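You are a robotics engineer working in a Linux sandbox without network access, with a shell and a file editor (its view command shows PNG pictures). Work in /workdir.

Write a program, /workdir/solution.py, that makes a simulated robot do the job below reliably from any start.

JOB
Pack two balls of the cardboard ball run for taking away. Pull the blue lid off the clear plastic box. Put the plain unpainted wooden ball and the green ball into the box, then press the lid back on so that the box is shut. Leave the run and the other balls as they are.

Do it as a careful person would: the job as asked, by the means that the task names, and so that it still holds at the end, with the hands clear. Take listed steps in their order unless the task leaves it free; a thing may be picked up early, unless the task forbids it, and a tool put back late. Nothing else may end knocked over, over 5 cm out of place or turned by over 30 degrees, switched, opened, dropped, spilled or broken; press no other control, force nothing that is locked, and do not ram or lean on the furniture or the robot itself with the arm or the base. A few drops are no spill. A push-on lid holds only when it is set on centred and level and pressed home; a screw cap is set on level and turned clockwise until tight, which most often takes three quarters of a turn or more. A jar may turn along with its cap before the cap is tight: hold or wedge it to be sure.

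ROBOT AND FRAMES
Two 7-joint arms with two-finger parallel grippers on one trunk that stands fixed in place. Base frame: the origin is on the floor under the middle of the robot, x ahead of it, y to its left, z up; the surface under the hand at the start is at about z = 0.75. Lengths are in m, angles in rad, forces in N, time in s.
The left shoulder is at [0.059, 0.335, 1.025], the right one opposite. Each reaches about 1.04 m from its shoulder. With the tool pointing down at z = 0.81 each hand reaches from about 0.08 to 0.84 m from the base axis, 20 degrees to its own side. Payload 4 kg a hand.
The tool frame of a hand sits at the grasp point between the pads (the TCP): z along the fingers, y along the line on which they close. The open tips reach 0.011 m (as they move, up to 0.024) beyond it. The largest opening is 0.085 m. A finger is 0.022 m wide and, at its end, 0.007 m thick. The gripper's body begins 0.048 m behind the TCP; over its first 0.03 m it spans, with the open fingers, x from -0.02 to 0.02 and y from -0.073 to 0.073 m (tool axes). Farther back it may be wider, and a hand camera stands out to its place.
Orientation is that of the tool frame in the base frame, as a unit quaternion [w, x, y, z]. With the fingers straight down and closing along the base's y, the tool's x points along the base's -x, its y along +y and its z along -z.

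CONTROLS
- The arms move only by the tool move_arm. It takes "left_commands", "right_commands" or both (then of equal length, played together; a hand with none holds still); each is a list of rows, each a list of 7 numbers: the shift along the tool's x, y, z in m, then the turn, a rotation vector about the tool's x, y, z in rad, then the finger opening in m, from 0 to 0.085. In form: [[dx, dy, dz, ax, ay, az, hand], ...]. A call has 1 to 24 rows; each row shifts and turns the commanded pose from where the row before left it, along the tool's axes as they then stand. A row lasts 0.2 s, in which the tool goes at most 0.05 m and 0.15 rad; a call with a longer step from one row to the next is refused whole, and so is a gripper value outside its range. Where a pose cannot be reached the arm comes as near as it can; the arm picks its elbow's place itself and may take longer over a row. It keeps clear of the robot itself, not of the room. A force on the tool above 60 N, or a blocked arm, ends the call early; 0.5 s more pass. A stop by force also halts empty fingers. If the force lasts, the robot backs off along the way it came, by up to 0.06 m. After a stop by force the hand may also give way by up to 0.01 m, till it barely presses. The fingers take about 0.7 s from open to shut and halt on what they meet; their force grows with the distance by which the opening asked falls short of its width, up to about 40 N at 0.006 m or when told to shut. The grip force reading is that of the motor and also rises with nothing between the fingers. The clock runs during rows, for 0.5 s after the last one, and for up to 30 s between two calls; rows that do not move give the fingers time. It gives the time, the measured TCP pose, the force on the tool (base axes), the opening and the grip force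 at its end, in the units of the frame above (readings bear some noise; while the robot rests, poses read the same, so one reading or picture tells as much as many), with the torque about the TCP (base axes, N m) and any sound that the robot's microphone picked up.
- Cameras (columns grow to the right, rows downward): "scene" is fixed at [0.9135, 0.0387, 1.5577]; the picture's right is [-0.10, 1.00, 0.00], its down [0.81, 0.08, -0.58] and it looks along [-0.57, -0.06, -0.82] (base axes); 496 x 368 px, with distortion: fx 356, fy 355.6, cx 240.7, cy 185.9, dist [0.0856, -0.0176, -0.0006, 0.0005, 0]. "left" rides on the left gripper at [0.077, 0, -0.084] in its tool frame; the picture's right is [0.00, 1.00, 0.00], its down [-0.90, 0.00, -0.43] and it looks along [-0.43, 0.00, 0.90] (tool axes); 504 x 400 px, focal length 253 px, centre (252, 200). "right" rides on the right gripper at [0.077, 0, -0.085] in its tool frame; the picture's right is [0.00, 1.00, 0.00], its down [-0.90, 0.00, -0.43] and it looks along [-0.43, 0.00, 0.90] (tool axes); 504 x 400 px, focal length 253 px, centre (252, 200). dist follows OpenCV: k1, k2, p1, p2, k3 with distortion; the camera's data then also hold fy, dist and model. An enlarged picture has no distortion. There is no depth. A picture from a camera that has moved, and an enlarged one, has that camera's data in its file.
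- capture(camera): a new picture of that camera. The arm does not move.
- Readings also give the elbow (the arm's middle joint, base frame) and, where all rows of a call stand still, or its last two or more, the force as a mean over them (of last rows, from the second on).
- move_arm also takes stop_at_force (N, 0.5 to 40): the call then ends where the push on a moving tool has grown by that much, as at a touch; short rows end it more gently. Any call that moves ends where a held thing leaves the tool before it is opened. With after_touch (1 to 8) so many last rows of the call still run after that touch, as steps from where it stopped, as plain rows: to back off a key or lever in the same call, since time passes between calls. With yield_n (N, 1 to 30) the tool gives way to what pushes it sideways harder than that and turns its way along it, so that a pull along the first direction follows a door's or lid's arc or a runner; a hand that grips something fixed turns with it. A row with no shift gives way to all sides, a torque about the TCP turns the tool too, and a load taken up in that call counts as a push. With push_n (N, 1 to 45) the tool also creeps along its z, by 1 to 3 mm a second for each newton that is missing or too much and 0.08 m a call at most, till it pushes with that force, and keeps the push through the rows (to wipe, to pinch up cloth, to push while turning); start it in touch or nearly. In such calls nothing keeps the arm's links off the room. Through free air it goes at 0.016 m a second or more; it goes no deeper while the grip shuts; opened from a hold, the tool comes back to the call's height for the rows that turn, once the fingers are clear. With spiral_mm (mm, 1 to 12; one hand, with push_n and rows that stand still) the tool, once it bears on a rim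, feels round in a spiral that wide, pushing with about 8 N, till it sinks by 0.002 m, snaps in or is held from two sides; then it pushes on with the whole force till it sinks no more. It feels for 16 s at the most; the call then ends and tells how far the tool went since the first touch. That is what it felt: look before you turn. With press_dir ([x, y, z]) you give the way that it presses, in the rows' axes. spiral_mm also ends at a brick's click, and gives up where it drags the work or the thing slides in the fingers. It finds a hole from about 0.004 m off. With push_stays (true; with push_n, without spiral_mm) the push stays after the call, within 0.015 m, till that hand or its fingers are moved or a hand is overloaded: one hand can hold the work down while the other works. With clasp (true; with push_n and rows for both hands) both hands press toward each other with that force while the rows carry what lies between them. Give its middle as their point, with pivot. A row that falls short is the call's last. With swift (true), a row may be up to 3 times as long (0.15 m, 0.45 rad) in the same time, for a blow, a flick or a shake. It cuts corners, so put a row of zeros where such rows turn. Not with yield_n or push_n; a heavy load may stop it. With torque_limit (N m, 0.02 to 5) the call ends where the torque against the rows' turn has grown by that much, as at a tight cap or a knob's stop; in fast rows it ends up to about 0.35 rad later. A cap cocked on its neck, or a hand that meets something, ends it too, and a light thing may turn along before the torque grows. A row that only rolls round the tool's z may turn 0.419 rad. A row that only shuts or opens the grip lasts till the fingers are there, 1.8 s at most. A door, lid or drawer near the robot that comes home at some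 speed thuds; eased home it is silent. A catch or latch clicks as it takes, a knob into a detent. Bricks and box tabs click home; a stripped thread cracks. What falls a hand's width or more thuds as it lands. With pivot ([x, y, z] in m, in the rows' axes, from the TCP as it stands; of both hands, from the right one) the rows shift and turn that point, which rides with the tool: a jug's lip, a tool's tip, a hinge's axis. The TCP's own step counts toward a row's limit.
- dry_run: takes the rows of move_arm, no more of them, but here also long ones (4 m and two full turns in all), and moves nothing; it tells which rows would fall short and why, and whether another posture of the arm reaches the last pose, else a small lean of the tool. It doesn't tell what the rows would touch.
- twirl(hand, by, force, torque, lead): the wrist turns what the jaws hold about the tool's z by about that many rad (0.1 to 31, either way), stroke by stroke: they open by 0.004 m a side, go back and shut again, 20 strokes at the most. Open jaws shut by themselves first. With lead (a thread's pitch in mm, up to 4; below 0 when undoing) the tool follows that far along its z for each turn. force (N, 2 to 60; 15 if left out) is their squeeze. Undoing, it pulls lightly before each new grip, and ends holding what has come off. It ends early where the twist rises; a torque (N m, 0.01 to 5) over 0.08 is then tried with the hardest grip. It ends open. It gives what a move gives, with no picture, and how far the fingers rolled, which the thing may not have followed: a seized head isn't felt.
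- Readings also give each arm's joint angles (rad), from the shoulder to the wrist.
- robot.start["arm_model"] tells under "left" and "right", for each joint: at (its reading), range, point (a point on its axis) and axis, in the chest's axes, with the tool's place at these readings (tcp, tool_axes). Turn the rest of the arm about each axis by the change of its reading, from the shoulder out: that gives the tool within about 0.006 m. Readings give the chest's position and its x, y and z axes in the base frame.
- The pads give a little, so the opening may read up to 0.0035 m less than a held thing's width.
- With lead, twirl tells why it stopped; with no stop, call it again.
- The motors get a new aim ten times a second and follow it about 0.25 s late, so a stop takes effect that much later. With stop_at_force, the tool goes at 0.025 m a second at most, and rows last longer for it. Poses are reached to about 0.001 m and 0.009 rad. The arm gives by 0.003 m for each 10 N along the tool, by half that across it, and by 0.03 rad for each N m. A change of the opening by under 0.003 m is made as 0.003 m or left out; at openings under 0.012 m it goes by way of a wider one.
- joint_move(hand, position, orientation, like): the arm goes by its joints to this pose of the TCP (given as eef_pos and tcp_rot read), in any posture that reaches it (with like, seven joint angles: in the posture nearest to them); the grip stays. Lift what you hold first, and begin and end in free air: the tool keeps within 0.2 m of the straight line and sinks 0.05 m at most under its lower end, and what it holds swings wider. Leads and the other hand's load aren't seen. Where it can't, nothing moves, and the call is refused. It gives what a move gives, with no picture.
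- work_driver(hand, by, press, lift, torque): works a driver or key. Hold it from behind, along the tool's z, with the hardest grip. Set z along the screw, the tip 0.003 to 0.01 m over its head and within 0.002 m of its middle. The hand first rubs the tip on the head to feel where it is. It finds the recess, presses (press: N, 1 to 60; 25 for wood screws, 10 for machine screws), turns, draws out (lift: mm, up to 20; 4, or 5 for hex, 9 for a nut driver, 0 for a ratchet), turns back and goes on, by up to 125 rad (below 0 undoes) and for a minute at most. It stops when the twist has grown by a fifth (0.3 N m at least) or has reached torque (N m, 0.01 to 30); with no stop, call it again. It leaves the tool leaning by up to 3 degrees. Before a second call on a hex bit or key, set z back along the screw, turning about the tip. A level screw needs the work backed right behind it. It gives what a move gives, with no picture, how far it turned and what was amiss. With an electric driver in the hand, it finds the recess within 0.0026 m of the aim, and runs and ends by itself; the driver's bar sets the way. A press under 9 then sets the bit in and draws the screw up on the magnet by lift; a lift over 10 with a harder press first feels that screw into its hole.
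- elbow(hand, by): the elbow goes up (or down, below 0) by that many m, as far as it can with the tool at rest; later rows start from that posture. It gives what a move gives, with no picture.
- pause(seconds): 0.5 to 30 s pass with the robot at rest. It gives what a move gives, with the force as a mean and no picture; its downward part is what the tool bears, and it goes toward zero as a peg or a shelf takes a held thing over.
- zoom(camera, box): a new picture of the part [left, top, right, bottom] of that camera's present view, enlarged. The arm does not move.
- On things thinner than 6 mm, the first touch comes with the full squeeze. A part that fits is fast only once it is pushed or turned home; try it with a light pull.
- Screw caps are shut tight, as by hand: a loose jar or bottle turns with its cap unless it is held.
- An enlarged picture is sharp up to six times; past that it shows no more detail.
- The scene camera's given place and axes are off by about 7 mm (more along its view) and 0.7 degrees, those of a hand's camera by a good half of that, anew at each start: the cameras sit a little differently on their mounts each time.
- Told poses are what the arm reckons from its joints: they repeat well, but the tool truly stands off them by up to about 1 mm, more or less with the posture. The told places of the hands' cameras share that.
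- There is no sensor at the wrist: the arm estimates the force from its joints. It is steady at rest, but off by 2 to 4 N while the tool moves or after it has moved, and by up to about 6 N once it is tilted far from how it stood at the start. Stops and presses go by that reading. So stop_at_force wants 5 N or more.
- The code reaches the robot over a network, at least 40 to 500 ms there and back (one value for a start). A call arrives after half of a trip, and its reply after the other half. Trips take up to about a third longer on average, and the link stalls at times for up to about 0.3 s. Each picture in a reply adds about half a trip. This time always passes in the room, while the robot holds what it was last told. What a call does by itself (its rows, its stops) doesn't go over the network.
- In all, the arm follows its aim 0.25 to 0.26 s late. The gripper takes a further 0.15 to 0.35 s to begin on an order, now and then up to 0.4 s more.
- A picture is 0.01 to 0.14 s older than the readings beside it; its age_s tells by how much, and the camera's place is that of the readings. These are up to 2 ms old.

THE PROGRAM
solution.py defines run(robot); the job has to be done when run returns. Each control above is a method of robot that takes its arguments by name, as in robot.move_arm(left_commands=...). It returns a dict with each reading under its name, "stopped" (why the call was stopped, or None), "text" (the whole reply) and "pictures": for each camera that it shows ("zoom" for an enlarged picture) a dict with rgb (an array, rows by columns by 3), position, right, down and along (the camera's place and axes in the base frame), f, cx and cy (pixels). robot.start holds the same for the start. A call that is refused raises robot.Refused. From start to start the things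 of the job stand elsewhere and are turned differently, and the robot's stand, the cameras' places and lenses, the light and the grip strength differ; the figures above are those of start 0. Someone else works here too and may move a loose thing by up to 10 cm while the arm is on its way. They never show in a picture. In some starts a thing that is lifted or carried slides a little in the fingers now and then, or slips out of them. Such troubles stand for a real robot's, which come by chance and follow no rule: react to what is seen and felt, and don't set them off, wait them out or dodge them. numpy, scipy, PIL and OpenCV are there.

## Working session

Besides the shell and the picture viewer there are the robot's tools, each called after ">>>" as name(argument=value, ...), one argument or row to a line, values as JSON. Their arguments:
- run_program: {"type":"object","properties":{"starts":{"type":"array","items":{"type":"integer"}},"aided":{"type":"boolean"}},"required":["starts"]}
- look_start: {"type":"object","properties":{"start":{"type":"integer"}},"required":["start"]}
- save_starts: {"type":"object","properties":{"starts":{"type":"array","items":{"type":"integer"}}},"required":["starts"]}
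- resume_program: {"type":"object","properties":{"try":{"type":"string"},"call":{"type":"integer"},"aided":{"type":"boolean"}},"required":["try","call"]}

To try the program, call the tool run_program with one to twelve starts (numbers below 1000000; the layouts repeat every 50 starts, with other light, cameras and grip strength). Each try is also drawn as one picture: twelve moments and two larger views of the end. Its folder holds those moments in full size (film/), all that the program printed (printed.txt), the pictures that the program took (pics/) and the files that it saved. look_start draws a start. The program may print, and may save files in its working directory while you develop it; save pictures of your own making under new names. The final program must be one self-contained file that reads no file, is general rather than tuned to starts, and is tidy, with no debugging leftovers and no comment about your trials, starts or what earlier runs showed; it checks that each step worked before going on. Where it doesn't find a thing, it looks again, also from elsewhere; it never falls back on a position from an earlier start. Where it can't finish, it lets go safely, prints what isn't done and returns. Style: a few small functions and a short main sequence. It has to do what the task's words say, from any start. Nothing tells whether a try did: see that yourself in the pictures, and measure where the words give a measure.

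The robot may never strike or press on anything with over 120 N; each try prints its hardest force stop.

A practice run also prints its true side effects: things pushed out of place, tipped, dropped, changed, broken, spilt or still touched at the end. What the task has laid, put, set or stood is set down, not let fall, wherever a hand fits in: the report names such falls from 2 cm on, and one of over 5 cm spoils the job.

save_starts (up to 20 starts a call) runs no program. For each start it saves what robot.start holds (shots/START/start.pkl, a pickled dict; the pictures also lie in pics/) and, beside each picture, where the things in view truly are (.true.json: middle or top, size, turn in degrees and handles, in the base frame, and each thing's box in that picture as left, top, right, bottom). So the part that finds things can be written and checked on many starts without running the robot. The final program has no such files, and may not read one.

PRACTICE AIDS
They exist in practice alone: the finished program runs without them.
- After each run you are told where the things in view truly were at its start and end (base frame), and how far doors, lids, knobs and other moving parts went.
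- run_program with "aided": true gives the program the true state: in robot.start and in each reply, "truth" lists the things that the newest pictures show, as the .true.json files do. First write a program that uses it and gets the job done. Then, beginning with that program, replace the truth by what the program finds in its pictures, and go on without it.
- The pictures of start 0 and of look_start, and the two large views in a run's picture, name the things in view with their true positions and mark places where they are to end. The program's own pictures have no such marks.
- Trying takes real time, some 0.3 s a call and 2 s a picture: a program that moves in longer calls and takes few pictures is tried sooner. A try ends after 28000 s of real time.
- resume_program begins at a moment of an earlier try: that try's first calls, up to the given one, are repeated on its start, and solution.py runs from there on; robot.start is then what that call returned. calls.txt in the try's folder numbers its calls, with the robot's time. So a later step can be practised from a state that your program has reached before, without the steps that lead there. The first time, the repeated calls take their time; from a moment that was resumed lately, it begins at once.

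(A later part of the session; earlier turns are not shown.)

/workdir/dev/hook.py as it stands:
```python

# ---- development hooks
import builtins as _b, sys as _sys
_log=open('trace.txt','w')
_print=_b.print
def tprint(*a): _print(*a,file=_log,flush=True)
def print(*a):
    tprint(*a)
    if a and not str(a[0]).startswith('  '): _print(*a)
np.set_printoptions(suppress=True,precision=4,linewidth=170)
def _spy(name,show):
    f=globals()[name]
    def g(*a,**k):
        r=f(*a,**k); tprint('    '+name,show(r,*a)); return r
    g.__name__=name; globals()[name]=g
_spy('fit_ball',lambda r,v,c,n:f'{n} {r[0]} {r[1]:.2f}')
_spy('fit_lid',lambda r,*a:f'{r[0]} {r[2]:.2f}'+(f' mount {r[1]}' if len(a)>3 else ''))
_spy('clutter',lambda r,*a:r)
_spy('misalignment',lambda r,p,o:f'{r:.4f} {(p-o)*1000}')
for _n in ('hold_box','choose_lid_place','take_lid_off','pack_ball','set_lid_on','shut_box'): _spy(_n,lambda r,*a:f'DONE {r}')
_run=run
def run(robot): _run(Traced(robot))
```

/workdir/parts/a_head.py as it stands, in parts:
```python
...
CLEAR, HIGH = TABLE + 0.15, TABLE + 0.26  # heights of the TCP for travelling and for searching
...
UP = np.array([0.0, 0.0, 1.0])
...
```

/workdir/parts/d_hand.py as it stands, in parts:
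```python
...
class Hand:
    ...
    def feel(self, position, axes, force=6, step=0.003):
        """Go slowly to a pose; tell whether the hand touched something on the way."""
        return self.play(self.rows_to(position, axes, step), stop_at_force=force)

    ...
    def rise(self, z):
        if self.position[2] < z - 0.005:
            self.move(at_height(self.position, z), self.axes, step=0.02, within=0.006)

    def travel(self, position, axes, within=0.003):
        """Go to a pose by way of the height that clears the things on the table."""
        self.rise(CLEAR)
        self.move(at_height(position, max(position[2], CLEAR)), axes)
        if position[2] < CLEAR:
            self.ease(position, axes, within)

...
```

>>> resume_program(
  try="021_start13",
  call=121,
  aided=true,
)

```text
start 13: the program ran to its end; ended at 247 s after 9 calls; force stops 0; side effects: stock box is still touched; picture: runs/022_start13/film.png
truly, at the start (base frame, m): stock box middle [0.45, -0.15, 0.78], turned -90.0 degrees; wooden ball middle [0.724, -0.043, 0.778], turned -90.0 degrees; green ball middle [0.601, -0.159, 0.759], turned -118.0 degrees; lid middle [0.45, -0.15, 0.809], turned -90.0 degrees; space key middle [0.625, 0.254, 0.854], slid to -0.0 (shut 0.0, open 0.002); left arrow key middle [0.661, 0.203, 0.854], slid to -0.0 (shut 0.0, open 0.002); up arrow key middle [0.673, 0.186, 0.854], slid to -0.0 (shut 0.0, open 0.002); alt key middle [0.589, 0.306, 0.854], slid to -0.0 (shut 0.0, open 0.002); down arrow key middle [0.684, 0.169, 0.854], slid to -0.0 (shut 0.0, open 0.002); fn key middle [0.577, 0.323, 0.854], slid to -0.0 (shut 0.0, open 0.002); N key middle [0.652, 0.256, 0.854], slid to -0.0 (shut 0.0, open 0.002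); M key middle [0.661, 0.242, 0.854], slid to -0.0 (shut 0.0, open 0.002); B key middle [0.642, 0.269, 0.854], slid to -0.0 (shut 0.0, open 0.002); comma key middle [0.671, 0.228, 0.854], slid to -0.0 (shut 0.0, open 0.002); right arrow key middle [0.696, 0.152, 0.854], slid to -0.0 (shut 0.0, open 0.002); V key middle [0.633, 0.283, 0.854], slid to -0.0 (shut 0.0, open 0.002)
truly, at the end (base frame, m): stock box middle [0.45, -0.15, 0.78], turned -90.0 degrees; wooden ball middle [0.452, -0.123, 0.763], turned -90.0 degrees; green ball middle [0.45, -0.162, 0.763], turned -85.0 degrees; lid middle [0.45, -0.15, 0.809], turned -90.0 degrees; cardboard ball run middle [0.808, -0.27, 0.855], turned -90.0 degrees; right arrow key middle [0.696, 0.152, 0.854], slid to -0.0 (shut 0.0, open 0.002); carrying handle middle [0.627, 0.192, 0.793], turned to 0.0 degrees (shut 0.0, open 90.0); down arrow key middle [0.684, 0.169, 0.854], slid to -0.0 (shut 0.0, open 0.002); up arrow key middle [0.673, 0.186, 0.854], slid to -0.0 (shut 0.0, open 0.002); left arrow key middle [0.661, 0.203, 0.854], slid to -0.0 (shut 0.0, open 0.002); right shift key middle [0.708, 0.175, 0.854], slid to -0.0 (shut 0.0, open 0.002); slash key middle [0.69, 0.201, 0.854], slid to -0.0 (shut 0.0, open 0.002); full stop key middle [0.68, 0.215, 0.854], slid to -0.0 (shut 0.0, open 0.002); enter key middle [0.729, 0.185, 0.854], slid to -0.0 (shut 0.0, open 0.002); comma key middle [0.671, 0.228, 0.854], slid to -0.0 (shut 0.0, open 0.002); space key middle [0.625, 0.254, 0.854], slid to -0.0 (shut 0.0, open 0.002)
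truly, parts that move: space key slides from 0 (shut) to 2 (open) mm: -0 at the start, -0 to -0 on the way, -0 at the end; left arrow key slides from 0 (shut) to 2 (open) mm: -0 at the start, -0 to -0 on the way, -0 at the end; up arrow key slides from 0 (shut) to 2 (open) mm: -0 at the start, -0 to -0 on the way, -0 at the end; alt key slides from 0 (shut) to 2 (open) mm: -0 at the start, -0 to -0 on the way, -0 at the end; down arrow key slides from 0 (shut) to 2 (open) mm: -0 at the start, -0 to -0 on the way, -0 at the end; fn key slides from 0 (shut) to 2 (open) mm: -0 at the start, -0 to -0 on the way, -0 at the end; N key slides from 0 (shut) to 2 (open) mm: -0 at the start, -0 to -0 on the way, -0 at the end; M key slides from 0 (shut) to 2 (open) mm: -0 at the start, -0 to -0 on the way, -0 at the end
[ 0.4507 -0.1469  0.8431]  [([0.45, -0.15, 0.811], 0)]
[ 0.4507 -0.1471  0.8388]  [([0.45, -0.15, 0.811], 0)]
[ 0.4513 -0.1473  0.8371] heard: snap [([0.45, -0.15, 0.809], 0)]
[ 0.4511 -0.1468  0.87  ] heard: snap [([0.45, -0.15, 0.809], 0)]
```

```bash
cd /workdir; ls; ls parts dev; cat dev/build.sh; wc -l parts/*; cat parts/a_head.py parts/b_lid.py
```

```text
__pycache__
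dev
parts
pics
runs
shots
solution.py
start0
view
dev:
build.sh
col.py
data.py
e1.py
e10.py
e11.py
e12.py
e2.py
e3.py
e4.py
e5.py
e6.py
e7.py
e8.py
e9.py
hook.py
lib.py
mont.py
npz.py
shape.py
short.sh
sum.py
tb.py
tc.py
tools_summ.py
top.py
trace.py
tt.py
tv.py
tz.py
vis.py

parts:
a_head.py
b_lid.py
c_ball.py
d_hand.py
e_find.py
f_job.py
#!/bin/bash
cd /workdir
if [ "$1" = final ]; then cat parts/[a-f]_*.py > solution.py; else cat parts/[a-f]_*.py dev/trace.py dev/hook.py $2 > solution.py; fi
python3 -m py_compile solution.py && (python3 -m pyflakes solution.py 2>/dev/null; wc -l solution.py)
  138 parts/a_head.py
  101 parts/b_lid.py
   79 parts/c_ball.py
  118 parts/d_hand.py
   66 parts/e_find.py
  223 parts/f_job.py
  725 total
"""Pack the wooden and the green ball into the clear box and shut it.

The right hand holds the box by one end. The left hand pinches the lid's rim,
pulls it off, lays it aside, puts the balls in, and presses the lid back on.
"""
from contextlib import suppress
from dataclasses import dataclass

import cv2
import numpy as np
from scipy.ndimage import gaussian_filter1d, map_coordinates
from scipy.optimize import least_squares
from scipy.spatial.transform import Rotation

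# Sizes of the things, in m. A lid pose is [x, y, z of the rim's top, roll, pitch, yaw].
TABLE = 0.75
BALL = 0.0095
LID_HALF = np.array([0.0848, 0.0489])
LID_CORNER, LID_HEIGHT, LID_BEVEL = 0.0295, 0.0167, 0.004
RIM_WIDTH, RIM_HEIGHT = 0.012, 0.004
SHUT_TOP = TABLE + 0.0677
LYING_TOP = TABLE + 0.0265  # on the table the lid stands on its two end flaps
BOX_WIDTH, BOX_FLOOR = 0.0775, TABLE + 0.0035

TIP = 0.024  # how far the nearly shut fingertips reach beyond the TCP
WIDE, NARROW = 0.085, 0.028
CLEAR, HIGH = TABLE + 0.15, TABLE + 0.26  # heights of the TCP for travelling and for searching
LEFT_SHOULDER = np.array([0.059, 0.335, 1.025])
WRIST_REACH, HAND_LENGTH = 0.705, 0.31
HOME = {"left": np.array([0.43, 0.25, 1.1]), "right": np.array([0.43, -0.22, 1.1])}
EASY_POSTURE = [-0.2, 0.35, -0.8, 1.4, 0.25, 1.5, 2.5]  # leaves the wrist room for the turns of this job
UP = np.array([0.0, 0.0, 1.0])
TRIES = 8


class Trouble(Exception):
    """A step could not be done."""


# ---------------------------------------------------------------- geometry

def wrap(angle, period=2 * np.pi):
    return (angle + period / 2) % period - period / 2


def pointing_down(camera_side):
    """Tool axes with the fingers down and the camera toward that bearing."""
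    c, s = np.cos(camera_side), np.sin(camera_side)
    return np.array([[c, s, 0], [s, -c, 0], [0, 0, -1]])


def bearing(vector):
    return np.arctan2(vector[1], vector[0])


def reaching(position, camera_side):
    """Left tool axes at that position: fingers down, leaning outward only as far as reach demands."""
    across = np.cross(position - LEFT_SHOULDER, UP)
    for lean in np.radians(np.arange(0, 45)):
        turn = Rotation.from_rotvec(lean * across / np.linalg.norm(across)).as_matrix()
        if np.linalg.norm(position + HAND_LENGTH * turn[:, 2] - LEFT_SHOULDER) < WRIST_REACH:
            break
    return turn @ pointing_down(camera_side)


def lid_axes(pose):
    return Rotation.from_euler("xyz", pose[3:]).as_matrix()


def on_lid(pose, points):
    """Base coordinates of points given along, across and above the lid."""
    return np.asarray(points, float) @ lid_axes(pose).T + pose[:3]


def shifted(pose, along=0.0, across=0.0, up=0.0):
    return np.r_[on_lid(pose, [along, across, up]), pose[3:]]


def beside(pose, points):
    """How far points lie outside the lid's footprint; below 0 within it."""
    local = (np.asarray(points) - pose[:3]) @ lid_axes(pose)
    return np.max(np.abs(local[..., :2]) - LID_HALF, axis=-1)


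def misalignment(pose, other):
    """Roughly how far a lid's ends are from lying plumb above the other lid's."""
    return max(np.abs(pose - other)[:2].max(), LID_HALF[0] * np.abs(pose - other)[3:].max())


def at_height(point, z):
    return np.array([point[0], point[1], z])


@dataclass
class View:
    """A picture with its pinhole camera."""
    rgb: np.ndarray
    position: np.ndarray
    axes: np.ndarray
    f: float
    centre: np.ndarray

    @classmethod
    def of(cls, picture):
        rgb, f = np.ascontiguousarray(picture["rgb"]), float(picture["f"])
        cx, cy = picture["cx"], picture["cy"]
        if picture.get("dist") is not None:
            lens = np.array([[f, 0, cx], [0, picture.get("fy", f), cy], [0, 0, 1]])
            ideal = np.array([[f, 0, cx], [0, f, cy], [0, 0, 1]])
            rgb = cv2.undistort(rgb, lens, np.array(picture["dist"], float), None, ideal)
        axes = np.column_stack([picture[k] for k in ("right", "down", "along")])
        return cls(rgb.astype(np.float32), np.array(picture["position"], float), axes, f,
                   np.array([cx, cy]) - 0.5)

    def remounted(self, error):
        """The view with its camera shifted and turned by six numbers in its own axes."""
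        return View(self.rgb, self.position + self.axes @ error[:3],
                    self.axes @ Rotation.from_rotvec(error[3:]).as_matrix(), self.f, self.centre)

    def project(self, points):
        local = (np.asarray(points) - self.position) @ self.axes
        return local[..., :2] / np.maximum(local[..., 2:], 1e-3) * self.f + self.centre

    def rays(self, pixels):
        flat = (np.asarray(pixels, float) - self.centre) / self.f
        rays = np.concatenate([flat, np.ones_like(flat[..., :1])], -1) @ self.axes.T
        return rays / np.linalg.norm(rays, axis=-1, keepdims=True)

    def on_plane(self, pixels, z):
        rays = self.rays(pixels)
        return self.position + rays * (z - self.position[2]) / np.minimum(rays[..., 2:], -1e-3)


def sample(image, pixels):
    """Values of a one-channel image at fractional pixels; NaN outside it."""
    return map_coordinates(image, [pixels[..., 1], pixels[..., 0]], order=1, cval=np.nan)


# ---------------------------------------------------------------- seeing the lid

def lid_shape():
    """Points on the lid's skirt and bevel, whose hull is its outline from any side."""
    levels = [(0.0, -LID_HEIGHT)] + [(LID_BEVEL * (1 - np.cos(a)), LID_BEVEL * (np.sin(a) - 1))
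                                     for a in np.linspace(0, np.pi / 2, 4)]
    points = []
    for inset, z in levels:
        for k, signs in enumerate([(1, 1), (-1, 1), (-1, -1), (1, -1)]):
            for a in np.linspace(k, k + 1, 7) * np.pi / 2:
                arc = (LID_CORNER - inset) * np.array([np.cos(a), np.sin(a)])
                points.append([*((LID_HALF - LID_CORNER) * signs + arc), z])
    return np.array(points)


LID_SHAPE = lid_shape()
OUTLINE_SAMPLES = 160


def lid_edges(view, pose, reach):
    """Points of the lid's outline, the blue edge found within reach (px) of each, and its normal."""
    pixels = view.project(on_lid(pose, LID_SHAPE))
    hull = cv2.convexHull(pixels.astype(np.float32), returnPoints=False)[:, 0]
    sides = pixels[np.roll(hull, -1)] - pixels[hull]
    lengths = np.linalg.norm(sides, axis=1) + 1e-9
    ends = np.cumsum(lengths)
    along = np.linspace(0, ends[-1], OUTLINE_SAMPLES, endpoint=False)
    k = np.searchsorted(ends, along, side="right")
    share = (1 - (ends[k] - along) / lengths[k])[:, None]
    points = LID_SHAPE[hull[k]] * (1 - share) + LID_SHAPE[np.roll(hull, -1)[k]] * share
    normals = sides[k][:, ::-1] * [1, -1] / lengths[k][:, None]
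    guess = view.project(on_lid(pose, points))

    steps = np.arange(-reach - 4, reach + 4.1, 0.5)
    blue = sample(view.rgb[..., 2] - view.rgb[..., 0], guess[:, None] + normals[:, None] * steps[:, None])
    slope = -gaussian_filter1d(np.nan_to_num(blue), 2, axis=1, order=1)
    i, j = np.arange(len(guess)), np.argmax(slope[:, 8:-8], axis=1) + 8
    before, peak, after = slope[i, j - 1], slope[i, j], slope[i, j + 1]
    offset = steps[j] + 0.25 * np.clip((after - before) / (2 * peak - before - after + 1e-9), -2, 2)
    flap = (np.abs(points[:, 1]) < 0.033) & (np.abs(points[:, 0]) > 0.08) & (points[:, 2] < -0.008)
    good = (blue[i, j - 8] > 5) & (blue[i, j + 8] < -15) & (peak > 3) & ~flap
    return points[good], (guess + normals * offset[:, None])[good], normals[good]


def fit_lid(views, pose, freedom, mount_freedom=1e-7):
    """Fit the lid's outline to the views, with a shared camera mount error if that is left free.

    The freedoms are the expected sizes of the corrections. Gives the pose, the mount
    error and the share of the outline that the worst view bears out.
    """
    spread = np.r_[freedom, np.broadcast_to(mount_freedom, 6)]
    start, x = np.r_[pose, np.zeros(6)], np.zeros(12)

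    def misses(x, edges):
        state = start + x * spread
        return [((view.remounted(state[6:]).project(on_lid(state[:6], points)) - found) * normals).sum(1)
                for view, (points, found, normals) in zip(views, edges)]

    for reach in (24, 12, 6, 3):
        state = start + x * spread
        edges = [lid_edges(view.remounted(state[6:]), state[:6], reach) for view in views]
        x = least_squares(lambda x: np.concatenate(misses(x, edges) + [x]), x,
                          loss="soft_l1", f_scale=0.7, max_nfev=20).x
    state = start + x * spread
    support = min(np.sum(np.abs(miss) < 1.5) for miss in misses(x, edges)) / OUTLINE_SAMPLES
    return state[:6], state[6:], support


LYING = np.array([0.02, 0.02, 1e-7, 1e-7, 1e-7, 0.2])
LEVEL = np.array([0.01, 0.01, 0.01, 1e-7, 1e-7, 0.1])
LOOSE = np.array([0.01, 0.01, 0.01, 0.1, 0.1, 0.1])
MOUNT = np.array([0.003, 0.003, 0.006, 0.002, 0.002, 0.001])


def spot_lid(view, top, heading):
    """Rough pose of a level lid with its top at that height and its yaw nearest the heading, or None."""
    red, green, blue = np.moveaxis(view.rgb, -1, 0)
    mask = ((blue > 1.25 * red + 8) & (blue > green + 8)).astype(np.uint8)
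    mask = cv2.morphologyEx(mask, cv2.MORPH_CLOSE, np.ones((5, 5), np.uint8))
    contours, _ = cv2.findContours(mask, cv2.RETR_EXTERNAL, cv2.CHAIN_APPROX_SIMPLE)
    for contour in sorted(contours, key=cv2.contourArea, reverse=True)[:4]:
        outline = view.on_plane(contour[:, 0], top - 0.006)[:, :2]
        centre, size, angle = cv2.minAreaRect(outline.astype(np.float32))
        if 0.13 < max(size) < 0.22 and 0.07 < min(size) < 0.135:
            yaw = np.radians(angle) + (np.pi / 2 if size[1] > size[0] else 0)
            return np.array([*centre, top, 0, 0, heading + wrap(yaw - heading, np.pi)])
    return None


def see_lid(view, heading):
    """The lid's pose, whether it lies on the box or on the table, or None."""
    guesses = (spot_lid(view, top, heading) for top in (SHUT_TOP, LYING_TOP))
    fits = [fit_lid([view], guess, LOOSE) for guess in guesses if guess is not None]
    pose, _, support = max(fits, key=lambda fit: fit[2], default=(None, None, 0))
    if support < 0.4:
        return None
    if np.abs(pose[3:5]).max() < 0.06:
        pose = fit_lid([view], pose * [1, 1, 1, 0, 0, 1], LEVEL)[0]
    return pose
```

```bash
cd /workdir; cat parts/c_ball.py parts/d_hand.py
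```

```text
# ---------------------------------------------------------------- seeing the balls and the bare table

def is_wooden(red, green, blue):
    return (green > 0.68 * red) & (green < 1.02 * red) & (blue > 0.5 * green) & (blue < 0.9 * green) & (red > 45)


def is_green(red, green, blue):
    return (green > 1.15 * red + 3) & (green > 1.15 * blue + 3)


def is_table(red, green, blue):
    return (red > 1.6 * blue + 5) & (red > green) | (green > 215) & (red > blue + 10)


BALL_COLOURS = {"wooden ball": is_wooden, "green ball": is_green}


def pick(image, pixels):
    """Values of a three-channel image at rows of fractional pixels, channel first."""
    parts = np.array_split(pixels.astype(np.float32), len(pixels) // 30000 + 1)
    return np.moveaxis(np.concatenate([cv2.remap(image, part, None, cv2.INTER_LINEAR) for part in parts]), -1, 0)


def clutter(views, points):
    """Share of a grid of points on the table that none of the views shows bare."""
    return np.mean(~np.any([is_table(*pick(view.rgb, view.project(points))) for view in views], axis=0))


def circles(view, centres, scale, count):
    """Pixels round each ball's middle, at that share of its outline's radius."""
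    rays = centres - view.position
    first = np.cross(view.axes[:, 1], rays)
    second = np.cross(rays, first)
    first, second = (v[:, None] / np.linalg.norm(v, axis=1)[:, None, None] for v in (first, second))
    angles = np.linspace(0, 2 * np.pi, count, endpoint=False)[:, None]
    return view.project(centres[:, None] + scale * BALL * (np.cos(angles) * first + np.sin(angles) * second))


def ball_scores(view, centres, name, blur, count):
    """From 0 to 1 for each centre: is there a ball's outline round it, filled with that ball's colour?"""
    red, green, blue = np.moveaxis(cv2.GaussianBlur(np.log(view.rgb + 15), (0, 0), blur), -1, 0)
    tints = np.float32(blur) * np.dstack([green, 3 * (green - red), 1.5 * (blue - green)])
    outline = circles(view, centres, 1.0, count)
    down, right = (pick(slope, outline) for slope in np.gradient(tints, axis=(0, 1)))
    tangent = np.moveaxis(np.roll(outline, 1, axis=1) - np.roll(outline, -1, axis=1), -1, 0)
    u, v = tangent / np.linalg.norm(tangent, axis=0)
    across, along = np.linalg.norm(right * v - down * u, axis=0), np.linalg.norm(right * u + down * v, axis=0)
    edges = np.maximum(across - 1.5 * along, 0)
    inside = np.concatenate([circles(view, centres, scale, 8) for scale in (0.35, 0.7)], axis=1)
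    filled = BALL_COLOURS[name](*pick(view.rgb, inside)).mean(axis=1)
    return (edges / (edges + 0.02)).mean(axis=1) * np.minimum(filled / 0.7, 1)


def spot_balls(view, name):
    """Rough places, best first, of round things of that ball's size and colour."""
    rows, columns = np.nonzero(BALL_COLOURS[name](*cv2.split(cv2.blur(view.rgb, (5, 5)))))
    centres = view.on_plane(np.column_stack([columns, rows]), TABLE + 2 * BALL)
    centres = centres[np.linalg.norm(centres - view.position, axis=1) < view.f * BALL / 4]
    if not len(centres):
        return []
    scores, found = ball_scores(view, centres, name, 1.0, 20), []
    while len(found) < 3 and scores.max() > 0.55:
        found.append(centres[scores.argmax()])
        scores[np.linalg.norm(centres - found[-1], axis=1) < 2 * BALL] = 0
    return found


def fit_ball(view, centre, name):
    """The ball's middle from its outline in an enlarged view, and how well it shows there."""
    grid = np.stack(np.meshgrid(*[np.arange(-5, 6)] * 3), -1).reshape(-1, 3)
    for step in (0.0005, 0.00015, 0.00005):
        ray = centre - view.position
        farther = 1 + grid[:, 2:] * step / BALL / 2
        centres = view.position + (ray + step * grid[:, :2] @ view.axes.T[:2]) * farther
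        scores = ball_scores(view, centres, name, max(1.5, 0.7 * step * view.f / np.linalg.norm(ray)), 48)
        centre = centres[scores.argmax()]
    return centre, scores.max()


# ---------------------------------------------------------------- the hands

class Hand:
    """One arm with its gripper and camera."""

    def __init__(self, robot, side):
        self.robot, self.side = robot, side
        self.opening, self.load = WIDE, 0.0
        self.mount = np.zeros(6)
        self.sounds = ""
        self.take(robot.start)

    def take(self, reply):
        """Note a reply's readings and sounds; tell whether the call was stopped."""
        self.position = np.array(reply[self.side + "_eef_pos"], float)
        self.axes = Rotation.from_quat(np.roll(reply[self.side + "_tcp_rot"], -1)).as_matrix()
        self.width = reply[self.side + "_grip_width"]
        self.sounds += " ".join(line for line in reply["text"].splitlines() if line.startswith("heard"))
        if self.width < self.load - 0.006:
            self.load = 0.0
            raise Trouble(f"the {self.side} hand lost what it held")
        return bool(reply["stopped"])

    def play(self, rows, **options):
        for first in range(0, len(rows), 24):
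            commands = [[*map(float, row), float(self.opening)] for row in rows[first:first + 24]]
            if self.take(self.robot.move_arm(**{self.side + "_commands": commands}, **options)):
                return True
        return False

    def rows_to(self, position, axes, step):
        """Equal rows along the straight line from the present pose."""
        shift = (position - self.position) @ self.axes
        turn = Rotation.from_matrix(self.axes.T @ axes).as_rotvec()
        count = int(max(np.linalg.norm(shift) / step, np.linalg.norm(turn) / 0.12)) + 1
        return [np.r_[shift @ Rotation.from_rotvec(turn * k / count).as_matrix(), turn] / count
                for k in range(count)]

    def move(self, position, axes, step=0.03, within=0.003):
        """Go to a pose through free air, correcting until it is reached."""
        for _ in range(4):
            stopped = self.play(self.rows_to(position, axes, step))
            miss = np.linalg.norm(position - self.position)
            turn = Rotation.from_matrix(self.axes.T @ axes).magnitude()
            if miss < within and turn < 8 * within or stopped and miss > 0.01:
                break
        if miss > 0.01 or turn > 0.08:
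            raise Trouble(f"the {self.side} hand did not get to {np.round(position, 3)}")

    def feel(self, position, axes, force=6, step=0.003):
        """Go slowly to a pose; tell whether the hand touched something on the way."""
        return self.play(self.rows_to(position, axes, step), stop_at_force=force)

    def ease(self, position, axes, within=0.003):
        """Go to a pose close to things, giving up at a touch."""
        if self.feel(position, axes, force=10, step=0.005):
            raise Trouble(f"something is in the {self.side} hand's way")
        if np.linalg.norm(position - self.position) > within:
            self.move(position, axes, within=within)

    def go_home(self):
        """Go high above the table, into the easy posture where the joints find a way there."""
        try:
            self.take(self.robot.joint_move(hand=self.side, position=HOME[self.side].tolist(),
                                            orientation=[0, 0, 1, 0], like=EASY_POSTURE))
        except self.robot.Refused:
            self.travel(HOME[self.side], pointing_down(np.pi))

    def rise(self, z):
        if self.position[2] < z - 0.005:
            self.move(at_height(self.position, z), self.axes, step=0.02, within=0.006)

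    def travel(self, position, axes, within=0.003):
        """Go to a pose by way of the height that clears the things on the table."""
        self.rise(CLEAR)
        self.move(at_height(position, max(position[2], CLEAR)), axes)
        if position[2] < CLEAR:
            self.ease(position, axes, within)

    def jaws(self, opening):
        self.opening, self.load = opening, 0.0
        self.play([np.zeros(6)])

    def grip(self, width, what):
        """Shut on a thing of known width and keep watch on it from then on."""
        self.jaws(max(width - 0.02, 0))
        if abs(self.width - width) > 0.004:
            raise Trouble(f"the {self.side} hand did not get hold of {what}")
        self.load = self.width

    def let_go(self):
        """Set down what is held, open and draw back."""
        if self.load:
            with suppress(Trouble):
                self.feel(at_height(self.position, TABLE + TIP - 0.003), self.axes)
        self.release()

    def release(self):
        if self.opening < self.width - 0.003:
            self.jaws(np.clip(self.width + 0.012, NARROW, WIDE))
        if self.position[2] < CLEAR - 0.01:
            self.move(self.position - 0.07 * self.axes[:, 2], self.axes, step=0.015, within=0.02)
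        self.rise(CLEAR)

    def look(self):
        self.take(self.robot.pause(seconds=0.5))
        reply = self.robot.capture(camera=self.side)
        return View.of(reply["pictures"][self.side]).remounted(self.mount)

    def look_closer(self, view, point):
        """An enlarged view of the part of the present view around a point."""
        size = np.array(view.rgb.shape[1::-1])
        half = np.round(size / 10)
        corner = np.clip(np.round(view.project(point)) - half, 0, size - 2 * half)
        reply = self.robot.zoom(camera=self.side, box=[int(v) for v in (*corner, *(corner + 2 * half))])
        return View.of(reply["pictures"]["zoom"]).remounted(self.mount)
```

```bash
cd /workdir; cat parts/e_find.py parts/f_job.py; cat dev/trace.py dev/hook.py dev/sum.py
```

```text
# ---------------------------------------------------------------- finding things

SEARCH_PLACES = [(0.17, 0.1), (0.03, 0.03), (0.03, 0.33), (-0.1, 0.1), (0.18, 0.33), (-0.1, 0.33)]


def search(hand, centre, see, what):
    """Look from where the hand is, then from above places round the centre, till `see` finds the thing."""
    outward = 1 if hand.side == "left" else -1
    for place in [None] + SEARCH_PLACES:
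        if place:
            position = at_height(centre[:2] + np.multiply(place, [1, outward]), HIGH)
            hand.travel(position, reaching(position, np.pi) if outward > 0 else pointing_down(np.pi))
        found = see(hand.look())
        if found is not None:
            return found
    raise Trouble(f"{what} is nowhere to be seen")


def over_lid(lid):
    """The pose from which a hand's camera has the whole lid in view."""
    return at_height(on_lid(lid, [0.02, -0.025, 0]), lid[2] + 0.13), pointing_down(lid[5] + np.pi / 2)


def find_lid(left, box, lid):
    """Measure the lid from right above it, beginning where it was last known."""
    for _ in range(4):
        left.travel(*over_lid(lid))
        lid = search(left, box, lambda view: see_lid(view, box[5]), "the lid")
        if np.linalg.norm(over_lid(lid)[0] - left.position) < 0.025:
            return lid
    raise Trouble("the lid does not keep its place")


def watch_lid(right, expected):
    """The lid's pose on or over the box as the holding hand sees it, or None if it is not about there."""
    pose, _, support = fit_lid([right.look()], expected, LOOSE)
    return pose if support > 0.2 else None


def find_ball(left, box, name):
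    def see(view):
        for rough in spot_balls(view, name):
            ball, score = fit_ball(left.look_closer(view, rough), rough, name)
            if score > 0.72 and abs(ball[2] - rough[2]) < 0.035:
                return view.on_plane(view.project(ball), max(ball[2], TABLE + BALL))
        return None

    return search(left, box, see, "the " + name)


def calibrate(hand, poses, heading):
    """Correct the hand camera's mount from views of the shut lid; give the lid's pose and the views."""
    hand.mount, views = np.zeros(6), []
    for pose in poses:
        hand.travel(*pose)
        views.append(hand.look())
    rough = spot_lid(views[0], SHUT_TOP, heading)
    if rough is None:
        raise Trouble("the lid is out of sight")
    lid, mount, support = fit_lid(views, rough, LYING, MOUNT)
    if support < 0.5 or np.abs(mount[:2]).max() > 0.015:
        raise Trouble("the views of the lid disagree")
    hand.mount = mount
    return lid, [view.remounted(mount) for view in views]


# ---------------------------------------------------------------- opening the box

def holding_pose(lid, back=0.0, up=0.0):
    """The right hand round the box's end, below the lid, its camera looking along the lid."""
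    axes = pointing_down(lid[5]) @ Rotation.from_rotvec([0, np.radians(70), 0]).as_matrix()
    return at_height(on_lid(lid, [-0.052 - back, 0, 0]), TABLE + 0.022 + up), axes


def hold_box(right):
    """Take the box by one end; give the shut lid's pose, which stands for the box from then on."""
    lid = search(right, HOME["right"] * [1, 0, 1], lambda view: see_lid(view, np.pi / 3), "the box")
    lid[2:5] = SHUT_TOP, 0, 0
    lid, _ = calibrate(right, [over_lid(lid), holding_pose(lid, 0.09, 0.07)], lid[5])
    right.ease(*holding_pose(lid, 0.065, 0.005))
    now, _, support = fit_lid([right.look()], lid, LYING)
    if support < 0.4 or misalignment(now, lid) > 0.01:
        raise Trouble("the box has moved")
    right.move(*holding_pose(now, 0.055), within=0.001)
    right.ease(*holding_pose(now))
    right.grip(BOX_WIDTH, "the box")
    box = watch_lid(right, now)
    if box is None or misalignment(box, now) > 0.01:
        raise Trouble("the box sits badly in the hand")
    return box


def choose_lid_place(left, box):
    """Look at the box from two sides and pick a bare patch of table next to it."""
    second = on_lid(box, [0.03, 0.043, 0.13]), pointing_down(box[5] + np.pi)
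    _, views = calibrate(left, [over_lid(box), second], box[5])
    places = [np.r_[at_height(on_lid(box, [along, across, 0]), LYING_TOP), 0, 0, box[5]]
              for along, across in ((0.04, 0.125), (0.12, 0.125), (0.2, 0.02), (0.08, -0.125))]
    grid = np.stack(np.meshgrid(*[np.linspace(-h, h, 40) for h in LID_HALF + 0.01], TABLE - LYING_TOP), -1)
    return min(places, key=lambda place: max(clutter(views, on_lid(place, grid[:, :, 0])), 0.005))


def pinch_lid(left, lid, at_end):
    """Pinch the raised rim: at the far end, over the flap that carries a lying lid, or at a long side."""
    spot = [LID_HALF[0] - RIM_WIDTH / 2, 0] if at_end else [0.003, LID_HALF[1] - RIM_WIDTH / 2]
    axes = lid_axes(lid) @ pointing_down(np.pi / 2 if at_end else np.pi)
    position = on_lid(lid, [*spot, TIP - RIM_HEIGHT])
    left.opening = NARROW
    left.travel(position - 0.012 * axes[:, 2], axes, within=0.001)
    left.feel(position + 0.003 * axes[:, 2], axes)
    left.grip(RIM_WIDTH, "the lid's rim")


def carrying(left, lid, goal):
    """The tool pose that brings the held lid from its present pose to the goal."""
    turn = lid_axes(goal) @ lid_axes(lid).T
    return goal[:3] + turn @ (left.position - lid[:3]), turn @ left.axes


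def lies_aside(lid, box):
    return lid[2] < LYING_TOP + 0.008 and beside(box, lid[:3]) > 0.03


def take_lid_off(left, right, box, place):
    """Pull the lid straight up and lay it on the table."""
    lid = find_lid(left, box, box)
    if lies_aside(lid, box):
        return lid
    pinch_lid(left, lid, at_end=misalignment(lid, box) > 0.005)
    lifted = np.r_[at_height(lid, SHUT_TOP + 0.028), lid[3:]]
    left.move(*carrying(left, lid, lifted), step=0.004)
    lid = watch_lid(right, lifted)
    if lid is None:
        raise Trouble("the lid did not come up with the hand")
    path = [shifted(box, along=0.03, up=0.035), shifted(place, up=SHUT_TOP + 0.035 - LYING_TOP),
            shifted(place, up=0.012), shifted(place, up=-0.006)]
    off, across, low, down = (carrying(left, lid, goal) for goal in path)
    left.ease(*off)
    left.move(*across, step=0.02)
    left.ease(*low)
    left.feel(*down)
    left.release()
    lid = find_lid(left, box, place)
    if not lies_aside(lid, box):
        raise Trouble("the lid does not lie on the table")
    return lid


# ---------------------------------------------------------------- packing the balls

def in_box(ball, box):
    return beside(box, ball) < -BALL and ball[2] < BOX_FLOOR + 3 * BALL


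def camera_side(ball, box):
    """The hand's turn for a ball: an easy one for the wrist that keeps the fingers off the box."""
    def crowding(side):
        fingers = ball + np.outer([-0.055, 0.055], pointing_down(side)[:, 1])
        return max(0.01 - beside(box, fingers).min(), 0)

    return min(bearing(LEFT_SHOULDER - ball) % (2 * np.pi) + np.radians(np.arange(10, 190, 15)), key=crowding)


def take_ball(left, box, name, ball):
    """Measure the ball from close by, take it and lift it."""
    left.opening = 0.034
    for _ in range(4):
        side = camera_side(ball, box)
        axes = reaching(ball + 0.03 * UP, side)
        hover = ball - 0.095 * axes[:, 2]
        left.travel(hover, reaching(hover, side))
        expected, ball = ball, find_ball(left, box, name)
        if np.linalg.norm(ball - expected) < 0.02 and np.linalg.norm(hover - left.position) < 0.02:
            break
    else:
        raise Trouble(f"the {name} does not keep its place")
    left.ease(ball - 0.04 * axes[:, 2], axes, within=0.001)
    if left.feel(ball - 0.011 * axes[:, 2], axes):
        if (ball - left.position) @ axes[:, 2] > TIP:
            raise Trouble(f"the fingers do not get round the {name}")
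        left.move(left.position + 0.0015 * UP, axes)
    left.grip(2 * BALL, "the " + name)
    left.move(hover, reaching(hover, side), step=0.015)


def pack_ball(left, box, name, packed):
    """Set the ball down in the box, clear of those packed before; give its place there."""
    ball = find_ball(left, box, name)
    if in_box(ball, box):
        return ball
    take_ball(left, box, name, ball)
    spot = max(on_lid(box, [[0.028, 0, 0], [-0.012, 0, 0]]),
               key=lambda spot: sum(np.linalg.norm((spot - other)[:2]) for other in packed))
    axes = pointing_down(box[5] + np.pi / 2)
    left.move(at_height(spot, SHUT_TOP + 0.055), axes, step=0.025)
    left.ease(at_height(spot, BOX_FLOOR + TIP + 0.012), axes)
    left.feel(at_height(spot, BOX_FLOOR + TIP - 0.008), axes)
    left.jaws(NARROW)
    left.rise(CLEAR)
    ball = find_ball(left, box, name)
    if not in_box(ball, box):
        raise Trouble(f"the {name} is not in the box")
    return ball


# ---------------------------------------------------------------- shutting the box

def sits_on(lid, box):
    return lid is not None and misalignment(lid, box) < 0.002 and abs(lid[2] - box[2]) < 0.0025


def set_lid_on(left, right, box, lid):
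    """Fetch the lid and lower it over the box's edge, centred and level as the holding hand sees it."""
    lid = find_lid(left, box, lid)
    pinch_lid(left, lid, at_end=True)
    path = [np.r_[at_height(lid, max(SHUT_TOP + 0.04, lid[2] + 0.015)), lid[3:]],
            shifted(box, along=0.02, up=0.04), shifted(box, along=0.01, up=0.026)]
    lifted, across, low = (carrying(left, lid, goal) for goal in path)
    left.ease(*lifted)
    left.move(*across, step=0.02)
    left.ease(*low)
    goal = path[-1]
    for _ in range(10):
        lid = watch_lid(right, goal)
        if lid is None:
            raise Trouble("the lid is not over the box")
        height, miss = lid[2] - box[2], misalignment(lid, box)
        if height < 0.005:
            break
        if miss > 0.003:
            goal = shifted(box, up=0.026)
        else:
            goal = shifted(box, up=0.003 if miss < 0.0008 and height < 0.017 else 0.014)
        left.feel(*carrying(left, lid, goal), step=0.002)
    left.release()


def shut_box(left, right, box, lid):
    """Set the lid on unless it sits there, then press it home in its middle."""
    if not sits_on(watch_lid(right, box), box):
        left.sounds = ""
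        set_lid_on(left, right, box, lid)
        if not sits_on(watch_lid(right, box), box):
            raise Trouble("the lid does not sit level on the box")
    axes, panel = pointing_down(box[5] + np.pi / 2), on_lid(box, [0.003, 0, TIP - RIM_HEIGHT])
    left.opening = 0.0
    left.travel(panel + 0.012 * UP, axes)
    left.feel(panel - 0.005 * UP, axes, step=0.002)
    left.play([np.zeros(6)] * 10, push_n=25)
    left.rise(CLEAR)
    lid = watch_lid(right, box)
    if not sits_on(lid, box) or "snap" not in left.sounds and lid[2] > box[2] + 0.0005:
        raise Trouble("the lid has not snapped shut")


# ---------------------------------------------------------------- the job

def persist(step, hand, *arguments):
    """Repeat a step until its own checks pass; each try begins with a fresh look."""
    for _ in range(TRIES):
        try:
            return step(hand, *arguments)
        except Trouble as trouble:
            print(f"{step.__name__}: {trouble}")
            hand.let_go()
    raise Trouble(f"{step.__name__} failed {TRIES} times")


def run(robot):
    left, right = Hand(robot, "left"), Hand(robot, "right")
    undone = ["pull the lid off", *(f"put the {name} in" for name in BALL_COLOURS), "press the lid on"]
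    try:
        left.go_home()
        right.go_home()
        box = persist(hold_box, right)
        place = persist(choose_lid_place, left, box)
        lid = persist(take_lid_off, left, right, box, place)
        undone.pop(0)
        packed = []
        for name in BALL_COLOURS:
            packed.append(persist(pack_ball, left, box, name, packed))
            undone.pop(0)
        persist(shut_box, left, right, box, lid)
        print("Both balls are in the box and it is shut.")
    except (Trouble, robot.Refused) as trouble:
        print(f"Stopped: {trouble}. Not done: {', '.join(undone)}.")
    for withdraw in (left.let_go, right.release):
        with suppress(Trouble, robot.Refused):
            withdraw()
# ---- development tracing
import json as _json, os as _os
class Traced:
    def __init__(s, robot):
        s._r = robot; s.start = robot.start; s.Refused = robot.Refused; s.truth = {}; s.n = 0
        s._note(robot.start)
    def _note(s, r):
        for t in r.get('truth') or []:
            if t['name'] in ('stock box', 'lid', 'green ball', 'wooden ball'):
                old = s.truth.get(t['name'])
                if old is None or np.abs(np.subtract(old['centre'], t['centre'])).max() > 0.0015 or old['tilt'] != t['tilt'] and 'ball' not in t['name']:
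                    print('      TRUE', t['name'], t['centre'], t['yaw'], t['tilt'])
                s.truth[t['name']] = t
    def __getattr__(s, name):
        f = getattr(s._r, name)
        def call(**kw):
            r = f(**kw); s.n += 1
            if name in ('move_arm', 'joint_move'):
                h = 'left' if 'left_commands' in kw or kw.get('hand') == 'left' else 'right'
                opt = {k: v for k, v in kw.items() if not k.endswith('commands')}
                extra = [l for l in r['text'].splitlines() if not l.startswith(('left', 'right', 'chest', 'time_s', 'stopped in'))]
                print(f"  #{s.n} t={r['time_s']:.1f} {h[0]} {np.round(r[h+'_eef_pos'],4).tolist()} F={np.round(r[h+'_ft_force']).astype(int).tolist()} w={r[h+'_grip_width']:.4f} {opt or ''} {(r['stopped'] or '')[11:90]} {extra or ''}"+(f" J={np.round(r[h+'_joint angles'],2).tolist()}" if name=='joint_move' or np.abs(np.array(r[h+'_joint angles'])[[0,2,4,6]]).max()>2.95 else ''))
            if name in ('capture', 'zoom'):
                s._note(r)
                for k, p in r['pictures'].items():
                    print(f"  #{s.n} PIC {kw['camera']} {k}")
                    _os.makedirs('data', exist_ok=True)
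                    np.savez_compressed(f'data/{s.n:03d}_{kw["camera"]}_{k}.npz', truth=_json.dumps([t for t in r.get('truth') or [] if 'key' not in t['name']]), **{a: b for a, b in p.items() if b is not None})
            return r
        return call

# ---- development hooks
import builtins as _b, sys as _sys
_log=open('trace.txt','w')
_print=_b.print
def tprint(*a): _print(*a,file=_log,flush=True)
def print(*a):
    tprint(*a)
    if a and not str(a[0]).startswith('  '): _print(*a)
np.set_printoptions(suppress=True,precision=4,linewidth=170)
def _spy(name,show):
    f=globals()[name]
    def g(*a,**k):
        r=f(*a,**k); tprint('    '+name,show(r,*a)); return r
    g.__name__=name; globals()[name]=g
_spy('fit_ball',lambda r,v,c,n:f'{n} {r[0]} {r[1]:.2f}')
_spy('fit_lid',lambda r,*a:f'{r[0]} {r[2]:.2f}'+(f' mount {r[1]}' if len(a)>3 else ''))
_spy('clutter',lambda r,*a:r)
_spy('misalignment',lambda r,p,o:f'{r:.4f} {(p-o)*1000}')
for _n in ('hold_box','choose_lid_place','take_lid_off','pack_ball','set_lid_on','shut_box'): _spy(_n,lambda r,*a:f'DONE {r}')
_run=run
def run(robot): _run(Traced(robot))
import sys,glob,re,json,numpy as np
for d in sys.argv[1:]:
    t=open(d+'/trace.txt').read().splitlines()
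    sc={'w':[],'g':[]}
    for l in t:
        m=re.match(r'\s+fit_ball (\w).* ([\d.]+)$',l)
        if m: sc[m[1]].append(m[2][1:])
    print(d,'W',*sc['w'],'G',*sc['g'])
    for l in t:
        if not l.startswith(' ') or ' J=' in l or 'fell short' in l or 'heard' in l: print('   ',re.sub(r"F=\[.*?\] |\{.*?\}",'',l.strip())[:150])
    mis=[l for l in t if 'misalignment' in l]
    if mis: print('   last',mis[-1].strip()[:100],'| n mis',len(mis))
```

```bash
cd /workdir; python3 - <<'E'
p='parts/f_job.py'
s=open(p).read()
s=s.replace("""    left.travel(panel + 0.012 * UP, axes)
    left.feel(panel - 0.005 * UP, axes, step=0.002)
""","""    left.travel(panel + 0.006 * UP, axes)
    left.feel(panel - 0.005 * UP, axes, force=5, step=0.0008)
""")
s=s.replace("""    for withdraw in (left.let_go, right.release):
        with suppress(Trouble, robot.Refused):
            withdraw()
""","""    for withdraw in (left.let_go, right.release, lambda: left.rise(HIGH)):
        with suppress(Trouble, robot.Refused):
            withdraw()
""")
open(p,'w').write(s)
E
dev/build.sh dev; ls runs | tail -12
```

```text
777 solution.py
017_start13
017_start2
017_start8
018_start8
019_start8
020_start8
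021_start11
021_start13
021_start14
021_start17
021_start2
022_start13
```

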